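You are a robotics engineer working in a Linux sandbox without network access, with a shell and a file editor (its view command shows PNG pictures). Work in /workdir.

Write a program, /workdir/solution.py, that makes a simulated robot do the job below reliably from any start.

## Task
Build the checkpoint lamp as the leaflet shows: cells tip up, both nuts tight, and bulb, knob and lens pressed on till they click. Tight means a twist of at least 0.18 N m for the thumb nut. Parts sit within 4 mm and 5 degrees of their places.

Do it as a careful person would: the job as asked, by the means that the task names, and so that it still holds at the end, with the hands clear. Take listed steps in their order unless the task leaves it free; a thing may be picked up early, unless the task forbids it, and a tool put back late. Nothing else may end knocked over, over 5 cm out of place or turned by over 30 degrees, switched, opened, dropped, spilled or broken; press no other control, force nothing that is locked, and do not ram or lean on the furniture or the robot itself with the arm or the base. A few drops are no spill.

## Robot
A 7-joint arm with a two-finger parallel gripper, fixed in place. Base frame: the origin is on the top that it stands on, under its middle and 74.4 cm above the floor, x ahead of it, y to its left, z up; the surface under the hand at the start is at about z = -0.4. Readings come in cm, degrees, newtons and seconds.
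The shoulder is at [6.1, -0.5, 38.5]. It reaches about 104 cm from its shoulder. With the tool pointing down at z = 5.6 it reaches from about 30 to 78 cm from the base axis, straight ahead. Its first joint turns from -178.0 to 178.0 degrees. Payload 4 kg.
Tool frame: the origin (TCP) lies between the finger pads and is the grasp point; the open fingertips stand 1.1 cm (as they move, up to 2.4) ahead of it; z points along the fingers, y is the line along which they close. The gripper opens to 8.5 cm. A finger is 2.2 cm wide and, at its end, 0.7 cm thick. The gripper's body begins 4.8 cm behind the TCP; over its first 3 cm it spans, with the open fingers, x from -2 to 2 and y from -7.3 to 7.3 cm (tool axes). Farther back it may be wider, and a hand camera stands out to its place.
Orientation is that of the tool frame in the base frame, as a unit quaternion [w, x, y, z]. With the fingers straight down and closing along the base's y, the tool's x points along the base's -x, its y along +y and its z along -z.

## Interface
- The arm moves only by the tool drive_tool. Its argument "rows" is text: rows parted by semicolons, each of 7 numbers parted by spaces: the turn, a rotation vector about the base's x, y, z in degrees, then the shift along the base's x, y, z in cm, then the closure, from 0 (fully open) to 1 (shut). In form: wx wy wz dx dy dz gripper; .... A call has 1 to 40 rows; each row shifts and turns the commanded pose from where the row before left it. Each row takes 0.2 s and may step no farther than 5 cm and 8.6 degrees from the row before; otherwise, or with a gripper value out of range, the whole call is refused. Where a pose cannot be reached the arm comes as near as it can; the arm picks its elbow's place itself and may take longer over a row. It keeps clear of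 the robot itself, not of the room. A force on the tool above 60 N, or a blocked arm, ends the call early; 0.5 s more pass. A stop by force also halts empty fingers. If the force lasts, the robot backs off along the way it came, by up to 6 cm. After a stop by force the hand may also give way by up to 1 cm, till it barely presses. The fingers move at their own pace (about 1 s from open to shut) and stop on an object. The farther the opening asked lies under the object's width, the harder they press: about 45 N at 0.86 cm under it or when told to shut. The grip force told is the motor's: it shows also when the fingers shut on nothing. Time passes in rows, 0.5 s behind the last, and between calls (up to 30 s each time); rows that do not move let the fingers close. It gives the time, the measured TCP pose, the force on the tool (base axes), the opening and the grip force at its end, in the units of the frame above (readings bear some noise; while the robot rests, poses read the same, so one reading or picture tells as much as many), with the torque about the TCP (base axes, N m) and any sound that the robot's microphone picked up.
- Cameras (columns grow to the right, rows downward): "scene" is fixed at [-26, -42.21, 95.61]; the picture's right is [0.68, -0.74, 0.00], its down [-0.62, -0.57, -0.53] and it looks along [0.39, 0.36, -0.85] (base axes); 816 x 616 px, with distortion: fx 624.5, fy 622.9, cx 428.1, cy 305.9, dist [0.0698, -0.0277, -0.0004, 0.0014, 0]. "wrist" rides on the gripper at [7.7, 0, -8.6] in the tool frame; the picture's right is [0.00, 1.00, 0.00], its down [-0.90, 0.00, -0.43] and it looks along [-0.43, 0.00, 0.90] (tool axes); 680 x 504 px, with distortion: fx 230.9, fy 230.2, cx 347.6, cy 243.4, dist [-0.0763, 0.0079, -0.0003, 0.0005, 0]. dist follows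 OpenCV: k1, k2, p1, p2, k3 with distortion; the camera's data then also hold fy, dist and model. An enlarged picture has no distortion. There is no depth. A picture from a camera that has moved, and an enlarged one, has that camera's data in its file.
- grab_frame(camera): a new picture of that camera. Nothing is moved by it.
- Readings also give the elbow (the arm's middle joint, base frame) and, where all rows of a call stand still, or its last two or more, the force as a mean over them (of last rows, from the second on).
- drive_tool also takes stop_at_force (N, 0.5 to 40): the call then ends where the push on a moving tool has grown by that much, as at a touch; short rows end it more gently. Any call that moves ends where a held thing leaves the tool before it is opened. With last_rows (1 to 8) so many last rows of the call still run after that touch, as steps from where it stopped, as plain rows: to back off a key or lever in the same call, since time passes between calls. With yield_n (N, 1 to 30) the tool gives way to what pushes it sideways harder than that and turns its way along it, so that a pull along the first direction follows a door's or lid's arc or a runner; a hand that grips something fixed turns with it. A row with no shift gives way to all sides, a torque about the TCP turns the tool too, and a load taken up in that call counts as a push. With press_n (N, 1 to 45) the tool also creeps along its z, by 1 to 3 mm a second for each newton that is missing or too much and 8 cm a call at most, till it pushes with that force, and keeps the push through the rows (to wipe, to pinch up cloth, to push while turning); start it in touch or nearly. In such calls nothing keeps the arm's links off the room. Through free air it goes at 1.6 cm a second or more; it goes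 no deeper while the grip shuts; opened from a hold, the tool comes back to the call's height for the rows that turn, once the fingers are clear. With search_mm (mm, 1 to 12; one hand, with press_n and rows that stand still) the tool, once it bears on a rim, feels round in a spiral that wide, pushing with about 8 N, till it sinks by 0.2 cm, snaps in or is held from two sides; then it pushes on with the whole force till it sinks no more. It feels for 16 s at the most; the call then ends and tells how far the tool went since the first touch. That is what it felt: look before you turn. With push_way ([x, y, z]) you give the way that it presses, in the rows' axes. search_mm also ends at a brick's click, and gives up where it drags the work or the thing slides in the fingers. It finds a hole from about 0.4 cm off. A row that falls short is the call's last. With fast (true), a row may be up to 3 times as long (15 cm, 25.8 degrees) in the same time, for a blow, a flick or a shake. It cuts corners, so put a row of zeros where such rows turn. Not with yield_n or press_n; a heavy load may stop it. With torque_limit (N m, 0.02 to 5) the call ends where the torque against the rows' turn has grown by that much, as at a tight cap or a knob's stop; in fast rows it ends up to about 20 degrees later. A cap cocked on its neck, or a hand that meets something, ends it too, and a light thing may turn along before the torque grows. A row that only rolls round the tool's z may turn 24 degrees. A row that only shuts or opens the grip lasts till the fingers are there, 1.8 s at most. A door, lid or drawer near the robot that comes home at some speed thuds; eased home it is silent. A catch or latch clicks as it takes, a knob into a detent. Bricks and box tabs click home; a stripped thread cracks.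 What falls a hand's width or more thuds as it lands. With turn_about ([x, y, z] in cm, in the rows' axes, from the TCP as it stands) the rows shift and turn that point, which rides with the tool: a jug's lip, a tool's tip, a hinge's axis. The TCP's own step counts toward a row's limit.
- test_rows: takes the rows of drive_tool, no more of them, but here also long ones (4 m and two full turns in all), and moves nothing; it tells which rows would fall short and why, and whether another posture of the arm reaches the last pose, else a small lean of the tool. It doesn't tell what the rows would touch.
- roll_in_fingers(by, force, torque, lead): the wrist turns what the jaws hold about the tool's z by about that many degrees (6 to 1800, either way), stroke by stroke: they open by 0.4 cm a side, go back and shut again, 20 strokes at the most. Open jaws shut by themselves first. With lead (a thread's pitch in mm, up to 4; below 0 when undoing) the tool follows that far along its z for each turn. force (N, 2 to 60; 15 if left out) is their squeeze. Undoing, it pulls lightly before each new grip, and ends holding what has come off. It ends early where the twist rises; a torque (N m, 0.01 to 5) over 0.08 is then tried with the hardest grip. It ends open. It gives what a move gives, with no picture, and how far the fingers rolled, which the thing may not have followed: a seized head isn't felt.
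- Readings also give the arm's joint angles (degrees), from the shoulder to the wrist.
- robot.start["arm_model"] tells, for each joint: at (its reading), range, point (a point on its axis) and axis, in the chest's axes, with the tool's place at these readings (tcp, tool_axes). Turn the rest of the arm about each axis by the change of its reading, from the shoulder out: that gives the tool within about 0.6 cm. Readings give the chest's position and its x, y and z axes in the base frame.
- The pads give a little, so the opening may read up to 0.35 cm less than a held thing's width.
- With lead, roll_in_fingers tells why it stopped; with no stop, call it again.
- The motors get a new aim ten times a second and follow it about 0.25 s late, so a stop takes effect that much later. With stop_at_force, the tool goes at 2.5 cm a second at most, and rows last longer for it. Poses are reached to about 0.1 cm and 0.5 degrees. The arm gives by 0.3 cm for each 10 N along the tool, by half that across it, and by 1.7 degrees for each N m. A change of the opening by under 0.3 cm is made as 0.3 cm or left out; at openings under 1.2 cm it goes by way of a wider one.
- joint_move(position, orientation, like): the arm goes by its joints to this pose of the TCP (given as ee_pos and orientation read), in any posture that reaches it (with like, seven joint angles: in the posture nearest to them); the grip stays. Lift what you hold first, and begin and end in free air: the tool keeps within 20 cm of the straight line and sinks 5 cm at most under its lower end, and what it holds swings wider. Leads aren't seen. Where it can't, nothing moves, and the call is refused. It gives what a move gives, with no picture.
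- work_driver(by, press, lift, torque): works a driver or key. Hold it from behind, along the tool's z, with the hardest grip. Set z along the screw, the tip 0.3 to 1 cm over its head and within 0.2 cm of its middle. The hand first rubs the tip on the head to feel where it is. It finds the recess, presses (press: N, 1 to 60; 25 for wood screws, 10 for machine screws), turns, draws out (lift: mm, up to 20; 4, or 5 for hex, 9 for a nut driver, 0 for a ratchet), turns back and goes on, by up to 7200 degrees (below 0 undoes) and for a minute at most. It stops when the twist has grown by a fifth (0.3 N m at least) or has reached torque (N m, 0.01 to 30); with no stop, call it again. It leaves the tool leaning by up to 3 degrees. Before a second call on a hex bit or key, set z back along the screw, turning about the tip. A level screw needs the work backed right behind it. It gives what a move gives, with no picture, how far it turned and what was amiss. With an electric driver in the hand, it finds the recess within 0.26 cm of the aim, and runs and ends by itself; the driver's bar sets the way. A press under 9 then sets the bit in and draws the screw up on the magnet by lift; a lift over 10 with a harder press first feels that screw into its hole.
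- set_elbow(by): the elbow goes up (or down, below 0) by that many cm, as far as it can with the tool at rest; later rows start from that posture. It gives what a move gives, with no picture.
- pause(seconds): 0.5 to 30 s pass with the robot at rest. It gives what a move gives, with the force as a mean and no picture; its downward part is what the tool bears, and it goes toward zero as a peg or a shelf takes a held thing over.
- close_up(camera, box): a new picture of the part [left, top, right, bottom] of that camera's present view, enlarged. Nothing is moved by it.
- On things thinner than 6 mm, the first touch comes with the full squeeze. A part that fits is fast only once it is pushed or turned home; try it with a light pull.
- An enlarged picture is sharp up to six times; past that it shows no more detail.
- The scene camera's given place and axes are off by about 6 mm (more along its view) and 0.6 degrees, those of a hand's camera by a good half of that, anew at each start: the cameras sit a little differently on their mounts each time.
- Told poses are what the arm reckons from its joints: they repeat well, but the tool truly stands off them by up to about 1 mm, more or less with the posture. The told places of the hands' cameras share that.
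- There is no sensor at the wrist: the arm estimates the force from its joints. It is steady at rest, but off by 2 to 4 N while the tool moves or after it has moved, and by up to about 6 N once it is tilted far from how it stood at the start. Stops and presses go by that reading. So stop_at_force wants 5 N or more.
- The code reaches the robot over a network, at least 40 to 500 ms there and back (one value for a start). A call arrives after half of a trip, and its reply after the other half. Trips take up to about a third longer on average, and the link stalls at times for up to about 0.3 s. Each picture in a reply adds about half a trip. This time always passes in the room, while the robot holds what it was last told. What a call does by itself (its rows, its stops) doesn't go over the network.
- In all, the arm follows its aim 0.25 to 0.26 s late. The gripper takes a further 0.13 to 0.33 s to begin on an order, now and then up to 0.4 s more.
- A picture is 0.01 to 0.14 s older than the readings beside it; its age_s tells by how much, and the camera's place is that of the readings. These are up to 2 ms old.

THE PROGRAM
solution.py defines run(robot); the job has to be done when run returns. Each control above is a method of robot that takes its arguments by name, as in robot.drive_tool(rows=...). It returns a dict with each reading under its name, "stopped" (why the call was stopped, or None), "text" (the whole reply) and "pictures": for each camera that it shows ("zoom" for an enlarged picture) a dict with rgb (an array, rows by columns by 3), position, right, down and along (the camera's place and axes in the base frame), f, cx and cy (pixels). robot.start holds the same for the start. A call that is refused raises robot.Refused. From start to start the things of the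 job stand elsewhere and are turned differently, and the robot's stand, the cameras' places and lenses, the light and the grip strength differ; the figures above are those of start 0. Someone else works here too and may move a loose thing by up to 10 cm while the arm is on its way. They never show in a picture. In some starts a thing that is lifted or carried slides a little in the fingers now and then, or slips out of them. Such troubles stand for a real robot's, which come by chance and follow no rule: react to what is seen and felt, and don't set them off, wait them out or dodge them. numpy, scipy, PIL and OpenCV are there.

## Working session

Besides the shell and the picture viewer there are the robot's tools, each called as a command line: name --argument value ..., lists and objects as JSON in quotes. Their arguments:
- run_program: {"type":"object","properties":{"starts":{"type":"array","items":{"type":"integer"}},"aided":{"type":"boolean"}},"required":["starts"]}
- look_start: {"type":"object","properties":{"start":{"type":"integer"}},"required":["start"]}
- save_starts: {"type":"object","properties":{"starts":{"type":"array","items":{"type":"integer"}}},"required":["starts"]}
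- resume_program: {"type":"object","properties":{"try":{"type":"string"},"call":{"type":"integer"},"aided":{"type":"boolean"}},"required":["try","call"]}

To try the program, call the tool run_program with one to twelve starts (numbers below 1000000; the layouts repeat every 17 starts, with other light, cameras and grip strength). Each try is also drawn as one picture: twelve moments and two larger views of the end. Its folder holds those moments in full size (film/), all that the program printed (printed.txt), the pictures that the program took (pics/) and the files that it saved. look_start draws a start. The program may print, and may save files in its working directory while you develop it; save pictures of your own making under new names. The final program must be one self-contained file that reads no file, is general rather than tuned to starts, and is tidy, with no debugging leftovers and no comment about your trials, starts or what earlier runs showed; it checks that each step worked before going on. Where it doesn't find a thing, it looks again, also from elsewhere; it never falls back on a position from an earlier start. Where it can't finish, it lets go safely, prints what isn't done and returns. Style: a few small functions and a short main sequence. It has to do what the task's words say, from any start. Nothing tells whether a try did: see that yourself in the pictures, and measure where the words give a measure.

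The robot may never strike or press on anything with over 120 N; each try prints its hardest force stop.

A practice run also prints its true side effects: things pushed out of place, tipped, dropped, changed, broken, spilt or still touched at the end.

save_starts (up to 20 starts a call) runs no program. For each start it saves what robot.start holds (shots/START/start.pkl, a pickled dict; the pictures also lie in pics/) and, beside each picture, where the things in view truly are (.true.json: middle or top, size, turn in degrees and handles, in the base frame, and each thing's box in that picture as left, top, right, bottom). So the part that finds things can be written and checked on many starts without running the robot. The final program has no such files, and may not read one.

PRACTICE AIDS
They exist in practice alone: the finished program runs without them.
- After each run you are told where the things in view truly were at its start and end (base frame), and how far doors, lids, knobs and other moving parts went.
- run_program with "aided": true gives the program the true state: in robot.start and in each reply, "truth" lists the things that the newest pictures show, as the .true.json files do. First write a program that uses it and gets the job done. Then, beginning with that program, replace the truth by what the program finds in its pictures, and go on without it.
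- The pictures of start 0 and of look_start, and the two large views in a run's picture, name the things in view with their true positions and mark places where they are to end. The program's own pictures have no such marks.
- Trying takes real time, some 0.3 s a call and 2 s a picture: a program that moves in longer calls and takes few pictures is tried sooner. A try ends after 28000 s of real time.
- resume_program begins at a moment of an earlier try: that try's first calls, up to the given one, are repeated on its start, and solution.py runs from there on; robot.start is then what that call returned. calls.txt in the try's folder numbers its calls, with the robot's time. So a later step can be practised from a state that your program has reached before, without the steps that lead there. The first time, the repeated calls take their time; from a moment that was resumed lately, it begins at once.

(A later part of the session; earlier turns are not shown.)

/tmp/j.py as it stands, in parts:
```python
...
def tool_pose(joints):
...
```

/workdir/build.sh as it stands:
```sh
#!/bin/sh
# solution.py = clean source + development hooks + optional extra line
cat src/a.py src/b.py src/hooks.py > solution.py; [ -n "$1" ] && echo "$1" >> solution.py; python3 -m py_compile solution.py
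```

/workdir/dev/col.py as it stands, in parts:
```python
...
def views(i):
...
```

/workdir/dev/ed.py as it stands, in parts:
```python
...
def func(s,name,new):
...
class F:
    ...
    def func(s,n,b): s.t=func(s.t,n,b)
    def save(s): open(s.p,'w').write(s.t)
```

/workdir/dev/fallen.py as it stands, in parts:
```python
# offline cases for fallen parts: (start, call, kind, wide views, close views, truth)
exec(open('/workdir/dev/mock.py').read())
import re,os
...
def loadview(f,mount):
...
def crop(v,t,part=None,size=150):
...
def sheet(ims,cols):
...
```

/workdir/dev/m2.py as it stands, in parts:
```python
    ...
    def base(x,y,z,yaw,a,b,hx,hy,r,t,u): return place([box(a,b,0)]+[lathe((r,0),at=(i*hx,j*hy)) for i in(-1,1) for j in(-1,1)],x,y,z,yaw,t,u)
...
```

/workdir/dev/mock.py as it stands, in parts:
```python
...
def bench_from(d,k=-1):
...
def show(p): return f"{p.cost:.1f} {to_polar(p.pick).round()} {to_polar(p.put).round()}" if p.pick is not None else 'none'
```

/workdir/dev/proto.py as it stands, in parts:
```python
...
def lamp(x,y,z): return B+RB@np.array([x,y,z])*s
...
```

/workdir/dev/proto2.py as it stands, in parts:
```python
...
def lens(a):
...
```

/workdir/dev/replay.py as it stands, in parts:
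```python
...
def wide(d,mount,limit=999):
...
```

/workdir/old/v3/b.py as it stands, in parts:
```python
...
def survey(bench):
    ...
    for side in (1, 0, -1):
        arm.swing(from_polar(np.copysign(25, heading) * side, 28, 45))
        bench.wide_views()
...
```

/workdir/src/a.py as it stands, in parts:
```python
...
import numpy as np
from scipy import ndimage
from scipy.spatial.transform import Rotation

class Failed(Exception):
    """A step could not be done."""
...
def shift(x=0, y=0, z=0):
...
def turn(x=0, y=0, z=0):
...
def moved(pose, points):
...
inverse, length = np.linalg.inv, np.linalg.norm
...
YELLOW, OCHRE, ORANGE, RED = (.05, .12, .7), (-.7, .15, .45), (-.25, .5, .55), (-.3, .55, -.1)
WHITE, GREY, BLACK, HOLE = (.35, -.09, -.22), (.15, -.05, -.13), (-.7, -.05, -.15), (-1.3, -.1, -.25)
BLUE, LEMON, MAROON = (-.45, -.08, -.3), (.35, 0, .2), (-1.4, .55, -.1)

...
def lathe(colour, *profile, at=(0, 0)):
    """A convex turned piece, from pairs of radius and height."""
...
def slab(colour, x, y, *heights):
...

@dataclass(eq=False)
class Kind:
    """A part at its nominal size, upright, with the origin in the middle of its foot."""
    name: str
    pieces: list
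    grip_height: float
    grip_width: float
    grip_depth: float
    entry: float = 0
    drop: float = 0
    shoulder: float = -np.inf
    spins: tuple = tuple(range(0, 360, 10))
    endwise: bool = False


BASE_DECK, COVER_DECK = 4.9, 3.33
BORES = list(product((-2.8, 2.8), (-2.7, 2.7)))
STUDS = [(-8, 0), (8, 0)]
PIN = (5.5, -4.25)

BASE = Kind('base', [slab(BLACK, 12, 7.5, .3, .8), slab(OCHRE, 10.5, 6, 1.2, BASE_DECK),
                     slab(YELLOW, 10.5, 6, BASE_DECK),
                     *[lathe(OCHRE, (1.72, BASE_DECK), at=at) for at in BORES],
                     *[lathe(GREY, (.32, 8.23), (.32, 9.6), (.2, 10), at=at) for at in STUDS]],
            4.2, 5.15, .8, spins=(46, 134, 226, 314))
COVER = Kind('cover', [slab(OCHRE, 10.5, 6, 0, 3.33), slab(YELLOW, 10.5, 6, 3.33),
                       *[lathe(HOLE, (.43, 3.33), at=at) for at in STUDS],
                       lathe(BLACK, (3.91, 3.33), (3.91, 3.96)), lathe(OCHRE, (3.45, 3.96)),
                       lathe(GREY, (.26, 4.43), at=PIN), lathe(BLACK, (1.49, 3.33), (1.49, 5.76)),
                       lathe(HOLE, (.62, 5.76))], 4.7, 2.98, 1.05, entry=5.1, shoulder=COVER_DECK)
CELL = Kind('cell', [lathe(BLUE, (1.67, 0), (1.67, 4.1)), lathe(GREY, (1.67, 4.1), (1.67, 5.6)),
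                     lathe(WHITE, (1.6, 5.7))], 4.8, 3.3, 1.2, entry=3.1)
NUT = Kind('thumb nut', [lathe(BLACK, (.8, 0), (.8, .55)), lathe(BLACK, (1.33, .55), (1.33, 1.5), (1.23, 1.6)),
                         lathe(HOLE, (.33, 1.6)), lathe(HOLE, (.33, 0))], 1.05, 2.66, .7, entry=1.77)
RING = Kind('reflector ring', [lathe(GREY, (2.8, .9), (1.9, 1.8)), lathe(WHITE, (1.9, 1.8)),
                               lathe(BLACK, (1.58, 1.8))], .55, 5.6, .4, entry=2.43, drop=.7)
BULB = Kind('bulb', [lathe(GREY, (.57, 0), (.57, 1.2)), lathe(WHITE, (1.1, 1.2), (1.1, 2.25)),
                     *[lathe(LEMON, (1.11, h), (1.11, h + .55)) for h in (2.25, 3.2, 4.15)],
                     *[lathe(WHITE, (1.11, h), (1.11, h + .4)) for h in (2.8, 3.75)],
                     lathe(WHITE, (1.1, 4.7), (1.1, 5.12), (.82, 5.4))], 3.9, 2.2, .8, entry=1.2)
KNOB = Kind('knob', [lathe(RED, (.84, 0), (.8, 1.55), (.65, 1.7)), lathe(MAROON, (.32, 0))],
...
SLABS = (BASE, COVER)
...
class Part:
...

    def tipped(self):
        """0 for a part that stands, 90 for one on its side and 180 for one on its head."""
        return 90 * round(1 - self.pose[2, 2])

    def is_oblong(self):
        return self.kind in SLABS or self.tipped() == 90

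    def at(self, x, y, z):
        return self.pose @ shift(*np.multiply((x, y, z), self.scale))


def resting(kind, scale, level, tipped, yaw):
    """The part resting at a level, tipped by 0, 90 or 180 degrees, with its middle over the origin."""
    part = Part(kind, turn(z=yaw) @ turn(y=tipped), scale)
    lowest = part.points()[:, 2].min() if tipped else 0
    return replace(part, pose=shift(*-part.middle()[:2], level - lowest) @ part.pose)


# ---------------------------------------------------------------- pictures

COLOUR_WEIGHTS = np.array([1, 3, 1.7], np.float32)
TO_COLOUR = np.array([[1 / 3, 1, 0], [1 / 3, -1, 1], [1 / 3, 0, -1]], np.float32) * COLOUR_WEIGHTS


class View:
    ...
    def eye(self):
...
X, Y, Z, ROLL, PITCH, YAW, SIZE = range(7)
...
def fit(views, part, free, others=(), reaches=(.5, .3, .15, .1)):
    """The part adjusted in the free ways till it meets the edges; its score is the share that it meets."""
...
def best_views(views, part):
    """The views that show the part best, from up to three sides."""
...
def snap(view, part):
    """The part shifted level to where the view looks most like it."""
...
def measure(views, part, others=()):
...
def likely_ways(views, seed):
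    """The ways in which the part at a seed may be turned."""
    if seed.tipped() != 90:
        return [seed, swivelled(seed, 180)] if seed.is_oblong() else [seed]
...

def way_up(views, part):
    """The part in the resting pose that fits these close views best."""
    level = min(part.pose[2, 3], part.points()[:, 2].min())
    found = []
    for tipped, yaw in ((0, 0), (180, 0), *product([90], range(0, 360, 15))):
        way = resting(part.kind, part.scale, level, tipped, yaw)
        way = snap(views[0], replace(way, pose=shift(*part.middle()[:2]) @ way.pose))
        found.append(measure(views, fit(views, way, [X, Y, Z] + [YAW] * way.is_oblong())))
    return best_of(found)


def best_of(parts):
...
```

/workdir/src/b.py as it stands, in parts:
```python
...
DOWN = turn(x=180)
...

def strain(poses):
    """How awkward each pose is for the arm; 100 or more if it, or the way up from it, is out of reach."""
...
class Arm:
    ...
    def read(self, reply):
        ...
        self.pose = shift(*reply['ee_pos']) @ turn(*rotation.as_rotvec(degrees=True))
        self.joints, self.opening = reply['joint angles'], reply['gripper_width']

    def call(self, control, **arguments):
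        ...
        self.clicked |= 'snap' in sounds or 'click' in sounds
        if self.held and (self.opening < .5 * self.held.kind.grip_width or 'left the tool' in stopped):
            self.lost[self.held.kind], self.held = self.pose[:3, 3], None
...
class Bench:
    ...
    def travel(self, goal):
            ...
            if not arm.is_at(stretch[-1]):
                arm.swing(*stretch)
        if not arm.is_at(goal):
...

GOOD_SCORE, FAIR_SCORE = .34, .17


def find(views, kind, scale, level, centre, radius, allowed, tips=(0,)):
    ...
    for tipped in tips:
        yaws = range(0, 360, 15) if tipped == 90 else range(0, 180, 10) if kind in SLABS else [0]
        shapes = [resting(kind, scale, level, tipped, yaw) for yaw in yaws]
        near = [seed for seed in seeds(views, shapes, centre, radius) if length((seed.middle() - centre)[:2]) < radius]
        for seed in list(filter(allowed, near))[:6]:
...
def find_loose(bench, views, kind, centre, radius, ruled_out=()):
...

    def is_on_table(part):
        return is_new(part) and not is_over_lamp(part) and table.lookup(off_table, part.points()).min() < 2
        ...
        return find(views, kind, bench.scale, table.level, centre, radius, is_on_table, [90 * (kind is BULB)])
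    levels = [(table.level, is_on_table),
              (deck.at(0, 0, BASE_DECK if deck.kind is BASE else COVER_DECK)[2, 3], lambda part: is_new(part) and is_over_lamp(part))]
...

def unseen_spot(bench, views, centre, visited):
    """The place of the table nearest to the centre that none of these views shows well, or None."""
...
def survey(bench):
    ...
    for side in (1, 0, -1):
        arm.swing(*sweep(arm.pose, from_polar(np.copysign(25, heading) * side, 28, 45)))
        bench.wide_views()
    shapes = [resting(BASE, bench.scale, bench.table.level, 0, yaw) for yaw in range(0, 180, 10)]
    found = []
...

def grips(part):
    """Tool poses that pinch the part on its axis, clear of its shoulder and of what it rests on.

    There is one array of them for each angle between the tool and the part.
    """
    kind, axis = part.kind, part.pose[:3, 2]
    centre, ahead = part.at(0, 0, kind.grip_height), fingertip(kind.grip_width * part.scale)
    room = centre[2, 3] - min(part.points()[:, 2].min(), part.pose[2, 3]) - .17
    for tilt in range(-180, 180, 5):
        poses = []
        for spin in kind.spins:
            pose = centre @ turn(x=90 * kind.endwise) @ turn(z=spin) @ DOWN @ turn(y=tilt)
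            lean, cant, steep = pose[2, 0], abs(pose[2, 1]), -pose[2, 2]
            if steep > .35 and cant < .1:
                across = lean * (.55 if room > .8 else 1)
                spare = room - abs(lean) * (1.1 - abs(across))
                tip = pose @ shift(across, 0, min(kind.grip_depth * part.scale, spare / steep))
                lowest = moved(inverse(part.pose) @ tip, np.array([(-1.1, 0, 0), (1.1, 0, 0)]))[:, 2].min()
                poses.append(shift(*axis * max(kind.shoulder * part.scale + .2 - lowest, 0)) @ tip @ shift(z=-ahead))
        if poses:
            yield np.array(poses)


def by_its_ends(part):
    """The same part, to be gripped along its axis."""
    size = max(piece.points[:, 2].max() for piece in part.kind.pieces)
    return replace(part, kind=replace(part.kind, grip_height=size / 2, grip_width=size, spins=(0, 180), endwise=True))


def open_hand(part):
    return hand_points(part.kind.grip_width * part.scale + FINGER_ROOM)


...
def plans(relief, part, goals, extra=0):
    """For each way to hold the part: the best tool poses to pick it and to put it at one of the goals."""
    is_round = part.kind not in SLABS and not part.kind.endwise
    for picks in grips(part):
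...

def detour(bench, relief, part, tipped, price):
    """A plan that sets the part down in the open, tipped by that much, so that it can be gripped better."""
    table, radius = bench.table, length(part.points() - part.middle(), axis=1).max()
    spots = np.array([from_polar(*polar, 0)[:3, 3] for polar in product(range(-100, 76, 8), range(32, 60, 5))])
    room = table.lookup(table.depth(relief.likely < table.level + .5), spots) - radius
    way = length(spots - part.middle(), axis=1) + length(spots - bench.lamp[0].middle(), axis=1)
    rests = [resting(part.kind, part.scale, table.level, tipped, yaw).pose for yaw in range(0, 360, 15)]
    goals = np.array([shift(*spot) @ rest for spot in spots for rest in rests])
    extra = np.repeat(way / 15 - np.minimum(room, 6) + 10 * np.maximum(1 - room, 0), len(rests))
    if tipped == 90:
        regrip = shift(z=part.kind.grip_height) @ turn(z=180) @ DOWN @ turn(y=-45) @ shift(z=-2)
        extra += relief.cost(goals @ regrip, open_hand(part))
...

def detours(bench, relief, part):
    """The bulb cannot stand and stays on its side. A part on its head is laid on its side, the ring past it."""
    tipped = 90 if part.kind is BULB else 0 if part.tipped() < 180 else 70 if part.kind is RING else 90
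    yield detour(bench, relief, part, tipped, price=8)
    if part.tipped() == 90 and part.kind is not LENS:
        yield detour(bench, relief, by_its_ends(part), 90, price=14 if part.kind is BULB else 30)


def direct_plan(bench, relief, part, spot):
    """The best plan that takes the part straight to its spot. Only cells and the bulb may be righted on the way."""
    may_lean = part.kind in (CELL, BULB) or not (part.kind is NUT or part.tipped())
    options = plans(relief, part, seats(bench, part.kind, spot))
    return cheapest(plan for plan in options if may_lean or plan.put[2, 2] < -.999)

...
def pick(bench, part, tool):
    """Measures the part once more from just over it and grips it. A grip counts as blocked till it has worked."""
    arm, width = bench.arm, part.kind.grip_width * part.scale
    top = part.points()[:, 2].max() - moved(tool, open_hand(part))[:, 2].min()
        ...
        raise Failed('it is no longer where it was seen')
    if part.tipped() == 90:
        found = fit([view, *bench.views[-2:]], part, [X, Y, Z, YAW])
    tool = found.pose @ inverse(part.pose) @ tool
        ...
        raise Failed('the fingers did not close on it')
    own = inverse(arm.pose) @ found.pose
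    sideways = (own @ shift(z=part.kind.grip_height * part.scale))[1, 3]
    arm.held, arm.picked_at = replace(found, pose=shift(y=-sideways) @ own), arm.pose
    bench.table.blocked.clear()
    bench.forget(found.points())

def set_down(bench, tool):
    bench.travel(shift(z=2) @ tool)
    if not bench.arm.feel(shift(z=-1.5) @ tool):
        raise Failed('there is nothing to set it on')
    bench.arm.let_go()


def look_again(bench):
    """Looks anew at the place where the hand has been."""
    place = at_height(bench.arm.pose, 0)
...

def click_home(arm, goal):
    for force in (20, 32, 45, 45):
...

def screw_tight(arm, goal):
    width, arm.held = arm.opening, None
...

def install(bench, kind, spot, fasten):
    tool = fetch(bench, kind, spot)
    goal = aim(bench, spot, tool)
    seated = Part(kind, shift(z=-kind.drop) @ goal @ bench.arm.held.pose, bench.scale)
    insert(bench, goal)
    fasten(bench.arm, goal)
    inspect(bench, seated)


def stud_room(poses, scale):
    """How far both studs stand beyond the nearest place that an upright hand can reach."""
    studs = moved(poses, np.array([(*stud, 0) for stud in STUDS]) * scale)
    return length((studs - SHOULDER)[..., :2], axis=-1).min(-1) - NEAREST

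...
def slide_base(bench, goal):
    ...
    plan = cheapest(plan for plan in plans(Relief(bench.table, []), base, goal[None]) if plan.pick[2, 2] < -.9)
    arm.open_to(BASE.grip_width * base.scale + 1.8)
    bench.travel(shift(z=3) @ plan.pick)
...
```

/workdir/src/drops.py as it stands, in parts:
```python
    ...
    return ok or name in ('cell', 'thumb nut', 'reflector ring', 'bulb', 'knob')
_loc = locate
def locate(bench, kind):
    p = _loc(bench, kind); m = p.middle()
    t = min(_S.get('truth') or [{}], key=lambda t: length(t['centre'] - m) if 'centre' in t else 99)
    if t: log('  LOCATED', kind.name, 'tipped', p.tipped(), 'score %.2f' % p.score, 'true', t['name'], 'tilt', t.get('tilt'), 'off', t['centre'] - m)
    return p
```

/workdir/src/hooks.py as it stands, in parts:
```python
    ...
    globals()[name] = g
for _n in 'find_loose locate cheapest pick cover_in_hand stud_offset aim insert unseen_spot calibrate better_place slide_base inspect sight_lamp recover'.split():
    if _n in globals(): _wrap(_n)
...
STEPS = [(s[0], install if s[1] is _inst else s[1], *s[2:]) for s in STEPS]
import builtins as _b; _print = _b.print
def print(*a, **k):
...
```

```bash
cd /workdir && mkdir -p old/v6 && cp src/*.py old/v6/
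grep -n "grip_\|\.shoulder\|\.spins\|endwise\|tipped()" src/*.py dev/mock.py | cut -c1-170
python3 - <<'E'
import sys,re; sys.path.insert(0,'/workdir/dev'); from ed import *
a=F('a')
a.sub("from scipy import ndimage\n","from scipy import ndimage, optimize\n")
a.sub("BLUE, LEMON, MAROON = (-.45, -.08, -.3), (.35, 0, .2), (-1.4, .55, -.1)","BLUE, LEMON, MAROON, BROWN = (-.45, -.08, -.3), (.35, 0, .2), (-1.4, .55, -.1), (-.9, .6, .55)")
i,j=a.t.index("@dataclass(eq=False)\nclass Kind"),a.t.index("SLABS = ")
a.t=a.t[:i]+'''@dataclass
class Hold:
    """Where the fingers pinch a part, how far their tips reach past that point, and how the hand may be turned."""
    height: float
    width: float
    depth: float
    shoulder: float = -np.inf
    offset: float = 0
    cant: float = 0
    spins: tuple = tuple(range(0, 360, 10))
    tilts: tuple = tuple(range(-180, 180, 5))


@dataclass(eq=False)
class Kind:
    """A part at its nominal size, upright, with the origin in the middle of its foot.

    It goes into its seat by its entry, falls the last of that by its drop, and can rest tipped by these angles.
    """
    name: str
    pieces: list
    hold: Hold = None
    entry: float = 0
    drop: float = 0
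    rests: tuple = (0, 90, 180)


BASE_DECK, COVER_DECK = 4.9, 3.33
BORES = list(product((-2.8, 2.8), (-2.7, 2.7)))
STUDS = [(-8, 0), (8, 0)]
PIN = (5.5, -4.25)

BASE = Kind('base', [slab(BLACK, 12, 7.5, .3, .8), slab(OCHRE, 10.5, 6, 1.2, BASE_DECK),
                     slab(YELLOW, 10.5, 6, BASE_DECK),
                     *[lathe(OCHRE, (1.72, BASE_DECK), at=at) for at in BORES],
                     *[lathe(GREY, (.32, 8.23), (.32, 9.6), (.2, 10), at=at) for at in STUDS]],
            Hold(4.2, 5.15, .8, spins=(46, 134, 226, 314)))
COVER = Kind('cover', [slab(OCHRE, 10.5, 6, 0, 3.33), slab(YELLOW, 10.5, 6, 3.33),
                       *[lathe(HOLE, (.43, 3.33), at=at) for at in STUDS],
                       lathe(BLACK, (3.91, 3.33), (3.91, 3.96)), lathe(OCHRE, (3.45, 3.96)),
                       lathe(GREY, (.26, 4.43), at=PIN), lathe(BLACK, (1.49, 3.33), (1.49, 5.76)),
                       lathe(HOLE, (.62, 5.76))],
             Hold(4.7, 2.98, 1.05, shoulder=COVER_DECK), entry=5.1)
CELL = Kind('cell', [lathe(BLUE, (1.67, 0), (1.67, 4.1)), lathe(GREY, (1.67, 4.1), (1.67, 5.6)),
                     lathe(WHITE, (1.6, 5.7))],
            Hold(4.8, 3.3, 1.2), entry=3.1)
NUT = Kind('thumb nut', [lathe(BLACK, (.8, 0), (.8, .55)), lathe(BLACK, (1.33, .55), (1.33, 1.5), (1.23, 1.6)),
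                         lathe(HOLE, (.33, 1.6)), lathe(HOLE, (.33, 0))],
           Hold(1.05, 2.66, .7), entry=1.77, rests=(0, 46, 90, 180))
RING = Kind('reflector ring', [lathe(GREY, (2.8, .9), (1.9, 1.8)), lathe(WHITE, (1.9, 1.8)),
                               lathe(BLACK, (1.58, 1.8))],
            Hold(.55, 5.6, .4), entry=2.43, drop=.7)
BULB = Kind('bulb', [lathe(GREY, (.57, 0), (.57, 1.2)), lathe(WHITE, (1.1, 1.2), (1.1, 2.25)),
                     *[lathe(LEMON, (1.11, h), (1.11, h + .55)) for h in (2.25, 3.2, 4.15)],
                     *[lathe(WHITE, (1.11, h), (1.11, h + .4)) for h in (2.8, 3.75)],
                     lathe(WHITE, (1.1, 4.7), (1.1, 5.12), (.82, 5.4))],
            Hold(3.9, 2.2, .8), entry=1.2)
KNOB = Kind('knob', [lathe(RED, (.84, 0), (.8, 1.55), (.65, 1.7)), lathe(MAROON, (.32, 0))],
            Hold(1.1, 1.65, .6), entry=1.1)
LENS = Kind('lens', [lathe(ORANGE, (4.35, 0), (4.27, 7.44), (3.75, 8.08)), lathe(BLACK, (1.38, 8.08), (1.38, 10)),
                     lathe(BROWN, (4.05, 0))],
            Hold(9.1, 2.8, .8, shoulder=8.08), entry=.63, rests=(0, 90, 141))
STUD = Kind('stud', [lathe(GREY, (.32, 0), (.32, 1.37), (.2, 1.77))])
'''+a.t[j:]
a.func('tipped','''
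    def tipped(self):
        """0 for a part that stands, 90 for one on its side and 180 for one on its head."""
        return round(np.degrees(np.arccos(np.clip(self.pose[2, 2], -1, 1))))

    def is_lying(self):
        return 0 < self.tipped() < 180
''')
a.sub("return self.kind in SLABS or self.tipped() == 90","return self.kind in SLABS or self.is_lying()")
a.sub('''        return self.pose @ shift(*np.multiply((x, y, z), self.scale))
''','''        return self.pose @ shift(*np.multiply((x, y, z), self.scale))

    def held_by(self, hold):
        return replace(self, kind=replace(self.kind, hold=hold))

    def grip_width(self):
        return self.kind.hold.width * self.scale

    def grip_point(self):
        return self.at(0, self.kind.hold.offset, self.kind.hold.height)
''')
a.sub("tipped by 0, 90 or 180 degrees, with","tipped and turned by these angles, with")
a.sub('''level - lowest) @ part.pose)
''','''level - lowest) @ part.pose)


def resting_ways(kind, scale, level, tipped):
    """The resting part in all the turns that look different."""
    yaws = range(0, 360, 15) if 0 < tipped < 180 else range(0, 180, 10) if kind in SLABS else [0]
    return [resting(kind, scale, level, tipped, yaw) for yaw in yaws]
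''')
a.sub("if seed.tipped() != 90:","if not seed.is_lying():")
a.func('way_up','''
def way_up(views, part):
    """The part in the resting pose that fits these close views best."""
    level = min(part.pose[2, 3], part.points()[:, 2].min())
    found = []
    for tipped in part.kind.rests:
        for way in resting_ways(part.kind, part.scale, level, tipped):
            way = snap(views[0], replace(way, pose=shift(*part.middle()[:2]) @ way.pose))
            found.append(measure(views, fit(views, way, [X, Y, Z] + [YAW] * way.is_oblong())))
    return best_of(found)
''')
a.save()

b=F('b')
b.sub('''def strain(poses):''','''def tool_pose(joints):
    heading, lean, swivel, bend, twist, flex, roll = joints
    upper_arm = shift(*SHOULDER) @ turn(z=heading) @ turn(y=lean) @ shift(z=UPPER_ARM)
    forearm = upper_arm @ turn(z=-swivel) @ turn(y=bend) @ shift(z=FOREARM)
    return forearm @ turn(z=-twist) @ turn(y=flex) @ turn(z=180 - roll) @ shift(z=HAND)


def postures_between(start, end):
    """Postures on the way from one to another that keep the tool from swinging wide."""
    middle, place = (start + end) / 2, (tool_pose(start) + tool_pose(end))[:3, 3] / 2
    if length(tool_pose(middle)[:3, 3] - place) < 4:
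        return []
    carrying = np.eye(7)[[0, 1, 3]]
    middle += optimize.least_squares(lambda change: tool_pose(middle + change @ carrying)[:3, 3] - place,
                                     (-1, -1, -1), bounds=(-30, (30, 30, max(144 - middle[3], 0)))).x @ carrying
    return [*postures_between(start, middle), middle, *postures_between(middle, end)]


def strain(poses):''')
b.func('swing','''
    def swing(self, end):
        """Goes to a pose by the joints, which keeps the elbow up; where that is refused, by rows."""
        last = posture(end[None])[0]
        stations = [(tool_pose(joints), joints) for joints in postures_between(self.joints, last)] + [(end, last)]
        try:
            for pose, joints in stations:
                orientation = np.roll(Rotation.from_matrix(pose[:3, :3]).as_quat(), 1).tolist()
                if self.call('joint_move', position=pose[:3, 3].tolist(), orientation=orientation, like=joints.tolist()):
                    raise Failed('the arm was stopped on its way')
        except self.robot.Refused:
            self.go(*sweep(self.pose, end))
''')
b.sub("self.joints, self.opening = reply['joint angles'],","self.joints, self.opening = np.array(reply['joint angles']),")
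b.sub("arm.swing(*stretch)","arm.swing(stretch[-1])")
b.sub("arm.swing(*sweep(arm.pose, from_polar(np.copysign(25, heading) * side, 28, 45)))","arm.swing(from_polar(np.copysign(25, heading) * side, 28, 45))")
b.sub("self.opening < .5 * self.held.kind.grip_width or","self.opening < .3 * self.held.grip_width() or")
b.sub('''        yaws = range(0, 360, 15) if tipped == 90 else range(0, 180, 10) if kind in SLABS else [0]
        shapes = [resting(kind, scale, level, tipped, yaw) for yaw in yaws]
''','''        shapes = resting_ways(kind, scale, level, tipped)
''')
b.sub("shapes = [resting(BASE, bench.scale, bench.table.level, 0, yaw) for yaw in range(0, 180, 10)]","shapes = resting_ways(BASE, bench.scale, bench.table.level, 0)")
i,j=b.t.index("    levels = [(table.level, is_on_table),"),b.t.index("def unseen_spot")
b.t=b.t[:i]+'''    deck_level = deck.at(0, 0, BASE_DECK if deck.kind is BASE else COVER_DECK)[2, 3]
    return best_of(find(views, kind, bench.scale, level, centre, radius, allowed, kind.rests)
                   for level, allowed in ((table.level, is_on_table), (deck_level, is_on_lamp)))


'''+b.t[j:]
b.sub('''    def is_on_table(part):''','''    def is_on_lamp(part):
        return is_new(part) and is_over_lamp(part)

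    def is_on_table(part):''')
b.func('grips','''
def grips(part):
    """Tool poses that pinch the part, clear of its shoulder and of what it rests on.

    There is one array of them for each angle between the tool and the part.
    """
    hold, axis = part.kind.hold, part.pose[:3, 2]
    centre, ahead = part.grip_point() @ turn(x=hold.cant), fingertip(part.grip_width())
    room = centre[2, 3] - min(part.points()[:, 2].min(), part.pose[2, 3]) - .17
    for tilt in hold.tilts:
        poses = []
        for spin in hold.spins:
            pose = centre @ turn(z=spin) @ DOWN @ turn(y=tilt)
            lean, cant, steep = pose[2, 0], abs(pose[2, 1]), -pose[2, 2]
            if steep > .35 and cant < .1:
                across = lean * (.55 if room > .8 else 1)
                spare = room - abs(lean) * (1.1 - abs(across))
                tip = pose @ shift(across, 0, min(hold.depth * part.scale, spare / steep))
                lowest = moved(inverse(part.pose) @ tip, np.array([(-1.1, 0, 0), (1.1, 0, 0)]))[:, 2].min()
                poses.append(shift(*axis * max(hold.shoulder * part.scale + .2 - lowest, 0)) @ tip @ shift(z=-ahead))
        if poses:
            yield np.array(poses)
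''')
b.func('by_its_ends','''
def by_its_ends(part):
    size = max(piece.points[:, 2].max() for piece in part.kind.pieces)
    return part.held_by(Hold(size / 2, size, part.kind.hold.depth, cant=90, spins=(0, 180)))


def by_its_rim(lens, side):
    return lens.held_by(Hold(.3, .55, 1.6, offset=4.1 * side, spins=(0, 180), tilts=tuple(range(145, 216, 5))))
''')
b.sub("hand_points(part.kind.grip_width * part.scale + FINGER_ROOM)","hand_points(part.grip_width() + FINGER_ROOM)")
b.sub("is_round = part.kind not in SLABS and not part.kind.endwise","is_round = part.kind not in SLABS and not (part.kind.hold.offset or part.kind.hold.cant)")
b.sub("regrip = shift(z=part.kind.grip_height) @","regrip = shift(z=part.kind.hold.height) @")
b.func('detours','''
def detours(bench, relief, part):
    """Ways toward a better grip: a part on its head is laid down, one on its side is stood up or moved as it lies."""
    if part.kind is LENS and part.tipped() > 90:
        return [detour(bench, relief, by_its_rim(part, side), 90) for side in (1, -1)]
    tipped = 90 if part.kind is BULB else 0 if part.tipped() <= 90 else 70 if part.kind is RING else 90
    ways = [detour(bench, relief, part, tipped)]
    if part.tipped() == 90 and part.kind is not LENS:
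        ways.append(detour(bench, relief, by_its_ends(part), 90, price=14 if part.kind is BULB else 30))
    elif part.tipped() == 90:
        ways.append(detour(bench, relief, part, 90, price=30))
    return ways
''')
b.sub("def detour(bench, relief, part, tipped, price):","def detour(bench, relief, part, tipped, price=8):")
b.sub("arm, width = bench.arm, part.kind.grip_width * part.scale","arm, width = bench.arm, part.grip_width()")
b.sub("    if part.tipped() == 90:\n        found = fit","    if part.is_lying():\n        found = fit")
b.sub('''    own = inverse(arm.pose) @ found.pose
    sideways = (own @ shift(z=part.kind.grip_height * part.scale))[1, 3]
    arm.held, arm.picked_at = replace(found, pose=shift(y=-sideways) @ own), arm.pose
''','''    held = replace(found, pose=inverse(arm.pose) @ found.pose)
    arm.held, arm.picked_at = replace(held, pose=shift(y=-held.grip_point()[1, 3]) @ held.pose), arm.pose
''')
b.func('set_down','''
def set_down(bench, tool):
    arm = bench.arm
    bench.travel(shift(z=2) @ tool)
    if not arm.feel(shift(z=-1.5) @ tool):
        raise Failed('there is nothing to set it on')
    arm.let_go()
    arm.feel(within_reach(arm.pose @ shift(z=-2.5)), pace=1)
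''')
b.func('leave','''
def leave(bench):
    bench.arm.let_go()


def push_on_top(bench, part):
    """Presses on the middle of a part's top with the shut fingers."""
    arm, top = bench.arm, part.points()[:, 2].max()
    tools = np.array([from_polar(*bearing(part.middle()), top, 0, lean, roll) @ shift(z=-fingertip(0))
                      for lean in range(-15, 16, 5) for roll in range(-120, 121, 20)])
    tool = tools[bench.relief().cost(tools, hand_points(0)).argmin()]
    bench.travel(shift(z=1.5) @ tool)
    arm.open_to(0)
    descend(arm, tool, (1, -.5))
    for force in (32, 45, 45):
        if not arm.clicked and arm.height_over(tool) > -.4:
            arm.press(force)
''')
b.func('click_home','''
def click_home(bench):
    """Presses the part till it clicks: gently in the grip, then from above, since it would slide in the fingers."""
    arm, part = bench.arm, bench.lamp[-1]
    grip, origin = arm.pose, arm.picked_at
    if not arm.clicked:
        arm.press(20)
    arm.let_go()
    if not arm.clicked:
        push_on_top(bench, part)
    if not arm.clicked:
        pick(bench, part, grip)
        arm.picked_at = origin
        raise Failed('it does not click')
''')
b.func('screw_tight','''
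def screw_tight(bench):
    arm = bench.arm
    seated = bench.lamp[-1].pose @ inverse(arm.held.pose)
    width, arm.held = arm.opening, None
    for _ in range(8):
        stopped = arm.call('roll_in_fingers', by=1800, force=15, torque=.3, lead=2.5)
        arm.open_to(width + FINGER_ROOM)
        if 'torque asked' in stopped:
            return
        arm.feel(at_height(arm.pose, seated[2, 3] + .3))
    raise Failed('it does not come tight')
''')
b.func('inspect','''
def inspect(bench):
    """Looks whether the lamp's newest part sits as it should, from other sides too if need be."""
    sight_lamp(bench)
    *others, part = bench.lamp
    for roll in (0, 80, -80):
        found = measure([bench.look_at(part, above(part, roll), 26)], part, others)
        if found.score > FAIR_SCORE and length(found.middle() - part.middle()) < .35:
            return
    raise Failed('it does not sit on its place')
''')
b.func('install','''
def install(bench, kind, spot, fasten):
    tool = fetch(bench, kind, spot)
    goal = aim(bench, spot, tool)
    insert(bench, goal)
    bench.lamp.append(Part(kind, shift(z=-kind.drop) @ goal @ bench.arm.held.pose, bench.scale))
    try:
        fasten(bench)
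        inspect(bench)
    except (Failed, bench.arm.robot.Refused):
        bench.lamp.pop()
        raise
''')
b.t=b.t.replace("BASE.grip_width * base.scale","base.grip_width()")
b.save()
E
grep -n "grip_\|endwise\|tipped()" src/*.py | cut -c1-150
cat > /tmp/l.py <<'E'
exec(open('/workdir/dev/fallen.py').read())
for a,c in (([90,44,2,115,-82,-36,30],[78,30,0,106,6,27,-53]),([-45,44,5,144,-80,-47,-11],[-71,10,0,133,4,31,-67]),([17,40,-59,107,-135,-54,164],[44,27,0,104,0,49,58]),([13.1, 31.5, 42.9, 95.2, -23.6, 62.7, -143.6],posture(from_polar(-25,28,45)[None])[0])):
    a,c=np.array(a,float),np.array(c,float)
    for q in [a,*postures_between(a,c),c]: print(q.round(),tool_pose(q)[:3,3])
    print()
d='021_start208'; b=bench_from(d,-1); ims=[]
V={int(f[-8:-4]):loadview(f,b.mount) for f in sorted(glob.glob(f'/workdir/runs/{d}/view*.pkl'))[:24]}
t=[t for t in V[480].truth if 'lens' in t['name']][0]; b.arm.lost[LENS]=0
for ks in ([480,481],[486,487,489,490],[480,489,490],[480,494],[519,520]):
    vs=[V[k] for k in ks]; p=find_loose(b,vs,LENS,np.array(t['centre']),40); print(ks,p.tipped(),p.score,p.middle(),p.pose[:3,2]); ims+=[crop(best_views(vs,p)[0],t,p,300)]
sheet(ims,5)
E
python3 /tmp/l.py
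```

```text
src/a.py:74:    grip_height: float
src/a.py:75:    grip_width: float
src/a.py:76:    grip_depth: float
src/a.py:81:    endwise: bool = False
src/a.py:139:        return self.kind in SLABS or self.tipped() == 90
src/a.py:409:    if seed.tipped() != 90:
src/b.py:163:        if self.held and (self.opening < .5 * self.held.kind.grip_width or 'left the tool' in stopped):
src/b.py:579:    centre, ahead = part.at(0, 0, kind.grip_height), fingertip(kind.grip_width * part.scale)
src/b.py:583:        for spin in kind.spins:
src/b.py:584:            pose = centre @ turn(x=90 * kind.endwise) @ turn(z=spin) @ DOWN @ turn(y=tilt)
src/b.py:589:                tip = pose @ shift(across, 0, min(kind.grip_depth * part.scale, spare / steep))
src/b.py:591:                poses.append(shift(*axis * max(kind.shoulder * part.scale + .2 - lowest, 0)) @ tip @ shift(z=-ahead))
src/b.py:599:    return replace(part, kind=replace(part.kind, grip_height=size / 2, grip_width=size, spins=(0, 180), endwise=True))
src/b.py:603:    return hand_points(part.kind.grip_width * part.scale + FINGER_ROOM)
src/b.py:611:    is_round = part.kind not in SLABS and not part.kind.endwise
src/b.py:631:    return np.array([seat @ turn(z=spin) for spin in kind.spins])
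src/b.py:644:        regrip = shift(z=part.kind.grip_height) @ turn(z=180) @ DOWN @ turn(y=-45) @ shift(z=-2)
src/b.py:655:    tipped = 90 if part.kind is BULB else 0 if part.tipped() < 180 else 70 if part.kind is RING else 90
src/b.py:657:    if part.tipped() == 90 and part.kind is not LENS:
src/b.py:663:    may_lean = part.kind in (CELL, BULB) or not (part.kind is NUT or part.tipped())
src/b.py:675:    arm, width = bench.arm, part.kind.grip_width * part.scale
src/b.py:684:    if part.tipped() == 90:
src/b.py:698:    sideways = (own @ shift(z=part.kind.grip_height * part.scale))[1, 3]
src/b.py:853:    arm.open_to(BASE.grip_width * base.scale + 1.8)
src/b.py:857:    arm.open_to(BASE.grip_width * base.scale + .35)
src/b.py:860:    arm.open_to(BASE.grip_width * base.scale + 1.8)
src/drops.py:24:    if t: log('  LOCATED', kind.name, 'tipped', p.tipped(), 'score %.2f' % p.score, 'true', t['name'], 'tilt', t.get('tilt'), 'off', t['centre'] - m)
src/hooks.py:10:    if isinstance(x, Plan): return 'none' if x.pick is None else f"<plan {x.cost:.1f}{' ENDS' * x.part.kind.endwise} {to_polar(x.pick).round().tolist()} {
src/a.py:157:        return 0 < self.tipped() < 180
src/a.py:168:    def grip_width(self):
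src/a.py:171:    def grip_point(self):
src/b.py:181:        if self.held and (self.opening < .3 * self.held.grip_width() or 'left the tool' in stopped):
src/b.py:600:    centre, ahead = part.grip_point() @ turn(x=hold.cant), fingertip(part.grip_width())
src/b.py:627:    return hand_points(part.grip_width() + FINGER_ROOM)
src/b.py:679:    if part.kind is LENS and part.tipped() > 90:
src/b.py:681:    tipped = 90 if part.kind is BULB else 0 if part.tipped() <= 90 else 70 if part.kind is RING else 90
src/b.py:683:    if part.tipped() == 90 and part.kind is not LENS:
src/b.py:685:    elif part.tipped() == 90:
src/b.py:692:    may_lean = part.kind in (CELL, BULB) or not (part.kind is NUT or part.tipped())
src/b.py:704:    arm, width = bench.arm, part.grip_width()
src/b.py:727:    arm.held, arm.picked_at = replace(held, pose=shift(y=-held.grip_point()[1, 3]) @ held.pose), arm.pose
src/b.py:906:    arm.open_to(base.grip_width() + 1.8)
src/b.py:910:    arm.open_to(base.grip_width() + .35)
src/b.py:913:    arm.open_to(base.grip_width() + 1.8)
src/drops.py:24:    if t: log('  LOCATED', kind.name, 'tipped', p.tipped(), 'score %.2f' % p.score, 'true', t['name'], 'tilt', t.get('tilt'), 'off', t
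src/hooks.py:10:    if isinstance(x, Plan): return 'none' if x.pick is None else f"<plan {x.cost:.1f}{' ENDS' * x.part.kind.endwise} {to_polar(x.pick)
[ 90.  44.   2. 115. -82. -36.  30.] [25.86 51.38 17.42]
[ 75.  32.   1. 120. -38.  -4. -12.] [22.05 50.96 20.1 ]
[ 78.  30.   0. 106.   6.  27. -53.] [18.25 50.54 22.78]

[-45.  44.   5. 144. -80. -47. -11.] [  5.38 -35.04  17.65]
[-76.  20.   2. 144. -38.  -8. -39.] [ 10.33 -34.57  19.23]
[-80.  13.   1. 140. -17.  12. -53.] [ 12.44 -31.4   21.65]
[-71.  10.   0. 133.   4.  31. -67.] [ 14.54 -28.24  24.08]

[  17.   40.  -59.  107. -135.  -54.  164.] [31.7  36.19 22.88]
[  24.   26.  -44.  129. -101.  -28.  138.] [32.97 34.58 23.26]
[ 20.  21. -30. 133. -68.  -2. 111.] [34.25 32.97 23.65]
[ 22.  22. -15. 123. -34.  23.  84.] [35.52 31.35 24.03]
[ 44.  27.   0. 104.   0.  49.  58.] [36.8  29.74 24.41]

[  13.   32.   43.   95.  -24.   63. -144.] [ 49.83 -11.66  29.  ]
[-25.  -4.   0. 102.   0.  82.  -0.] [ 31.38 -11.83  45.  ]

[480, 481] 141 0.43575283310419943 [ 46.6  -47.32   5.04] [-0.51  0.36 -0.78]
[486, 487, 489, 490] 90 0.1632927048855079 [ 40.49 -31.28   3.71] [-0.24 -0.97  0.  ]
[480, 489, 490] 141 0.2661011500817123 [ 46.68 -47.3    5.04] [-0.51  0.37 -0.78]
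[480, 494] 141 0.3790693055175079 [ 46.55 -47.3    5.04] [-0.52  0.35 -0.78]
[519, 520] 141 0.20694092636867106 [ 45.8  -48.92   5.04] [-0.61  0.16 -0.78]
```

View /workdir/m.png

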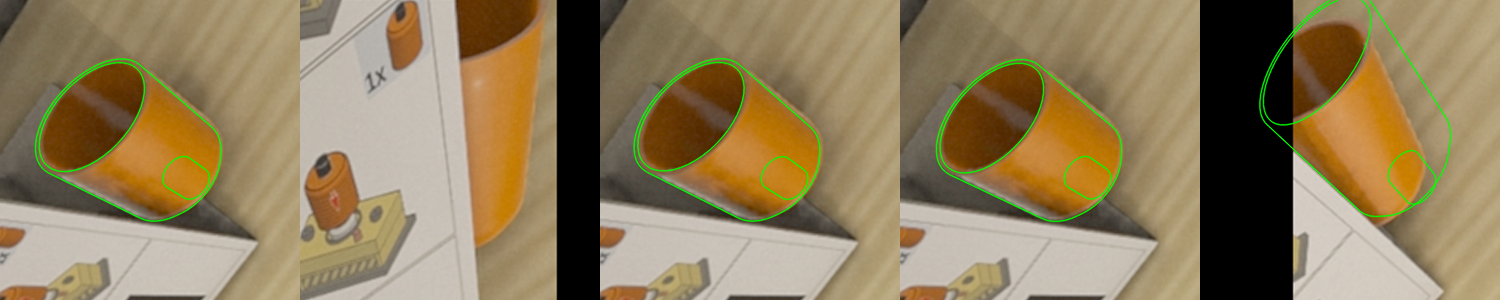

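```bash
cd /workdir && cat > dev/scores.py <<'E'
import re,glob,sys,collections
T=collections.defaultdict(list);Fa=collections.defaultdict(list)
for f in sorted(sum([glob.glob(f'/workdir/runs/{r}_start*/log.txt') for r in sys.argv[1:]],[])):
    L=[m.groups() for l in open(f) if (m:=re.match(r'\[(\d+) \d+s\] (find_loose|locate) (.*?) -> <.*sc(-?[\d.]+)>',l))]
    for a,b in zip(L,L[1:]):
        if b[1]=='locate': T[b[2]].append(float(b[3]))
        elif a[:3]==b[:3]: Fa[a[2]].append((float(a[3]),f.split('/')[3][1:3]+'/'+f.split('/')[3][9:]+':'+a[0]))
for k in T: print(k,len(T[k]),'true',sorted(T[k])[:6],'rejected',len(Fa[k]),sorted(Fa[k])[-5:])
E
python3 dev/scores.py 018 019 021
```

```text
cell 137 true [0.43, 0.43, 0.44, 0.45, 0.45, 0.46] rejected 0 []
cover 35 true [0.43, 0.45, 0.47, 0.49, 0.5, 0.5] rejected 0 []
thumb nut 155 true [0.47, 0.47, 0.47, 0.48, 0.48, 0.49] rejected 0 []
reflector ring 28 true [0.4, 0.4, 0.4, 0.41, 0.41, 0.43] rejected 0 []
bulb 84 true [0.38, 0.4, 0.41, 0.43, 0.43, 0.43] rejected 0 []
knob 31 true [0.46, 0.48, 0.48, 0.48, 0.49, 0.49] rejected 0 []
lens 23 true [0.39, 0.44, 0.47, 0.5, 0.5, 0.5] rejected 10 [(0.22, '19/27:653'), (0.23, '19/27:586'), (0.24, '19/27:546'), (0.24, '19/27:661'), (0.29, '19/27:698')]
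```

```bash
cd /workdir && python3 - <<'E'
import sys,re; sys.path.insert(0,'/workdir/dev'); from ed import *
b=F('b')
b.sub("for spin in kind.spins])","for spin in kind.hold.spins])")
b.sub("GOOD_SCORE, FAIR_SCORE = .34, .17\n","""SURE_SCORE, GOOD_SCORE, FAIR_SCORE = .33, .25, .17
HAVE_LOOKALIKES = (CELL, NUT, KNOB)
HANDY_SPOTS = np.array([from_polar(*polar, 0)[:3, 3] for polar in product(range(-100, 76, 8), range(32, 60, 5))])
""")
b.func('confirm','''
def side_spot(table, spot):
    """A second place to look from: about 15 cm off the first, with open table between it and the spot."""
    heading, radius = bearing(spot)
    apart = length(HANDY_SPOTS - from_polar(heading, max(radius, 30), 0)[:3, 3], axis=1)
    room = np.minimum(table.depth(table.top()), 15) + np.minimum(table.depth(table.bare), 4)
    openness = table.lookup(room, HANDY_SPOTS) + table.lookup(room, (HANDY_SPOTS + 2 * spot) / 3)
    return HANDY_SPOTS[np.argmax(openness - (apart - 15) ** 2 / 4)]


def confirm(bench, guess):
    """The part at a guessed place as new views from two sides show it, or None."""
    kind, spot = guess.kind, guess.middle()
    views = bench.look_over(side_spot(bench.table, spot)) + bench.look_over(spot)
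    part = find_loose(bench, views, kind, spot, 4)
    if not part or part.score < (SURE_SCORE if kind in HAVE_LOOKALIKES else GOOD_SCORE):
        return None
    if kind in (NUT, KNOB) and kind in bench.arm.lost:
        bench.arm.open_to(FULL_OPENING)
        closer = way_up([bench.look_at(part, above(part, roll), 20, 35) for roll in (-50, 50)], part)
        return closer if closer.score > SURE_SCORE else part
    return part
''')
b.sub("""    spots = np.array([from_polar(*polar, 0)[:3, 3] for polar in product(range(-100, 76, 8), range(32, 60, 5))])
    room = table.lookup(table.depth(relief.likely < table.level + .5), spots) - radius
    way = length(spots - part.middle(), axis=1) + length(spots - bench.lamp[0].middle(), axis=1)
""","""    room = table.lookup(table.depth(relief.likely < table.level + .5), HANDY_SPOTS) - radius
    way = length(HANDY_SPOTS - part.middle(), axis=1) + length(HANDY_SPOTS - bench.lamp[0].middle(), axis=1)
""")
b.sub("rest for spot in spots for","rest for spot in HANDY_SPOTS for")
b.save()
h=F('hooks')
h.sub("' ENDS' * x.part.kind.endwise","' ENDS' * bool(x.part.kind.hold.cant) + ' RIM' * bool(x.part.kind.hold.offset)")
h.sub("'find_loose locate","'push_on_top find_loose locate")
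h.sub("import builtins as _b","""_loc = locate
def locate(bench, kind):
    p = _loc(bench, kind); m = p.middle()
    t = min(_S.get('truth') or [{}], key=lambda t: length(t['centre'] - m) if 'centre' in t else 99)
    if t: log('  LOCATED', kind.name, 'tipped', p.tipped(), 'score %.2f' % p.score, 'true', t['name'], 'tilt', t.get('tilt'), 'off', t['centre'] - m)
    return p
import builtins as _b""")
h.save()
d=F('drops'); d.t=d.t[:d.t.index('_loc = locate')]; d.save()
E
cat > src/lay.py <<'E'
# ---- dev only: lay parts down before they are installed; press only with the fingertips
def _lay(bench, kind, tipped, how=None):
    _S['kind'] = kind
    part = locate(bench, kind); bench.arm.lost[kind] = part.middle()
    bench.table.bare |= bench.table.hidden(bench.views[-1], [part])
    relief = Relief(bench.table, bench.lamp + tall_neighbours(bench, part))
    plan = detour(bench, relief, how(part) if how else part, tipped)
    if plan.cost > 90: return print('no lay', kind.name)
    pick(bench, plan.part, plan.pick); set_down(bench, plan.put); look_again(bench); log('LAID', kind.name, tipped)
def _short(bench):
    arm = bench.arm; w, arm.held = arm.opening, None; arm.call('roll_in_fingers', by=700, force=15, torque=.3, lead=2.5); arm.open_to(w + FINGER_ROOM)
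_press = Arm.press
Arm.press = lambda self, force, **k: _press(self, 6 if force == 20 else force, **k)
_s = STEPS
STEPS = [_s[0], _s[1], ('lay', _lay, CELL, 90), ('lay', _lay, CELL, 90, by_its_ends), _s[2], _s[6], ('lay', _lay, NUT, 90), (*_s[7][:-1], _short),
         ('lay', _lay, BULB, 90, by_its_ends), _s[10], ('lay', _lay, KNOB, 90), _s[11], ('lay', _lay, LENS, 90), ('lay', _lay, LENS, 141, lambda p: by_its_rim(p, 1)), _s[12]]
def persist(bench, name, step, *arguments):
    for attempt in range(3):
        try:
            if attempt or bench.arm.held: recover(bench)
            step(bench, *arguments); return True
        except (Failed, bench.arm.robot.Refused) as failure: print(f'{name}: {failure}')
    print('GAVE UP', name); return name != 'cover'
E
./build.sh "$(cat src/lay.py)"; cat > /tmp/p.py <<'E'
exec(open('/workdir/dev/mock.py').read())
b=bench_from('021_start208',-1)
for tipped in (141,90):
  for (x,y) in ((46.6,-47.3),(25,-45)):
    for yaw in (145,0,90,270):
        p=place(b,LENS,x,y,tipped,yaw); b.table.bare|=b.table.footprint(p.points()); r=b.relief()
        print(tipped,x,y,yaw,*[show(d) for d in detours(b,r,p)])
print(side_spot(b.table,np.array([46.6,-47.3,5])))
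push_on_top(b,b.lamp[-1]); print(b.arm.robot.log[-6:])
E
python3 /tmp/p.py | sed -E 's/ +/ /g; s/\. / /g'
```

```text
141 46.6 -47.3 145 15.6 [-52 65 9 -1 4 17.] [-85 38 4 32 45 -35.] 26.1 [-45 64 9 -1 4 10.] [-75 38 4 -28 47 30.]
141 46.6 -47.3 0 25.3 [ -48 58 9 3 -3 -132.] [-85 38 4 32 45 -35.] 17.9 [ -53 64 9 3 -2 -127.] [-75 38 4 -28 47 30.]
141 46.6 -47.3 90 15.9 [-54 61 9 2 3 -36.] [-85 38 4 32 45 -35.] 25.6 [-48 67 9 3 3 -42.] [-75 38 4 -28 47 30.]
141 46.6 -47.3 270 26.4 [-45 64 9 -3 -3 135.] [-85 38 4 32 45 -35.] 27.1 [-51 58 9 -3 -3 141.] [-75 38 4 -28 47 30.]
141 25 -45 145 17.9 [-70 53 9 -2 3 35.] [-85 38 4 32 45 -35.] 17.2 [-62 49 9 -2 4 27.] [-75 38 4 -28 47 30.]
141 25 -45 0 15.4 [ -68 44 9 4 -2 -112.] [-85 38 4 32 45 -35.] 20.8 [ -71 52 9 4 -1 -109.] [-75 38 4 -28 47 30.]
141 25 -45 90 15.6 [-72 49 9 1 4 -18.] [-85 38 4 32 45 -35.] 13.0 [-64 52 9 2 4 -26.] [-75 38 4 -28 47 30.]
141 25 -45 270 16.6 [-62 49 9 -2 -4 152.] [-85 38 4 32 45 -35.] 51.4 [-71 45 9 -1 -4 -19.] [-97 61 4 55 7 97.]
90 46.6 -47.3 145 39.0 [-51 56 5 11 -38 16.] [-85 38 10 17 47 -20.] 46.6 [-50 58 5 -5 19 15.] [-72 38 5 -13 15 42.]
90 46.6 -47.3 0 138.8 [-46 66 5 -18 17 46.] [-91 41 10 -46 -46 -44.] 40.8 [ -47 65 5 7 -7 -133.] [-72 38 5 -7 7 42.]
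90 46.6 -47.3 90 46.7 [-46 58 5 -17 -18 -44.] [-90 33 10 -56 33 60.] 41.7 [-47 59 5 10 11 -43.] [-72 38 5 -10 11 42.]
90 46.6 -47.3 270 119.2 [-52 67 5 24 32 -38.] [-67 41 10 -31 -39 -38.] 34.8 [-52 66 5 -0 0 -38.] [ -73 38 5 0 0 -137.]
90 25 -45 145 13.2 [-72 43 5 27 -36 37.] [-84 38 10 5 45 -6.] 30.0 [-71 44 5 -0 0 36.] [-73 38 5 -0 0 43.]
90 25 -45 0 23.4 [-61 51 5 -35 19 61.] [-67 41 10 -31 -39 -38.] 30.5 [ -63 51 5 4 -2 -117.] [-73 38 5 -3 4 43.]
90 25 -45 90 13.1 [-64 44 5 -20 -41 -26.] [-84 38 10 5 45 -6.] 30.0 [-65 45 5 0 0 -25.] [-73 38 5 0 0 43.]
90 25 -45 270 20.4 [-69 54 5 11 28 -21.] [-91 41 10 -42 -43 -44.] 33.9 [-69 52 5 -4 -9 -21.] [ -72 38 5 -7 7 -138.]
[ 27.35 -52.85 0 ]
[('J', array([-28., 28., 24., -0., -0., 0.]), array([-28., 12., 0., 130., 0., 38., -0.])), ('J', array([-51., 27., 19., -0., 0., -0.]), array([-51., 19., 0., 136., 0., 25., -0.])), ('D', array([-51., 27., 13., -0., 0., -0.])), ('D', array([-51., 27., 13., -0., 0., -0.])), ('D', array([-51., 27., 13., -0., 0., -0.])), ('D', array([-51., 27., 11., -0., 0., -0.]))]
```

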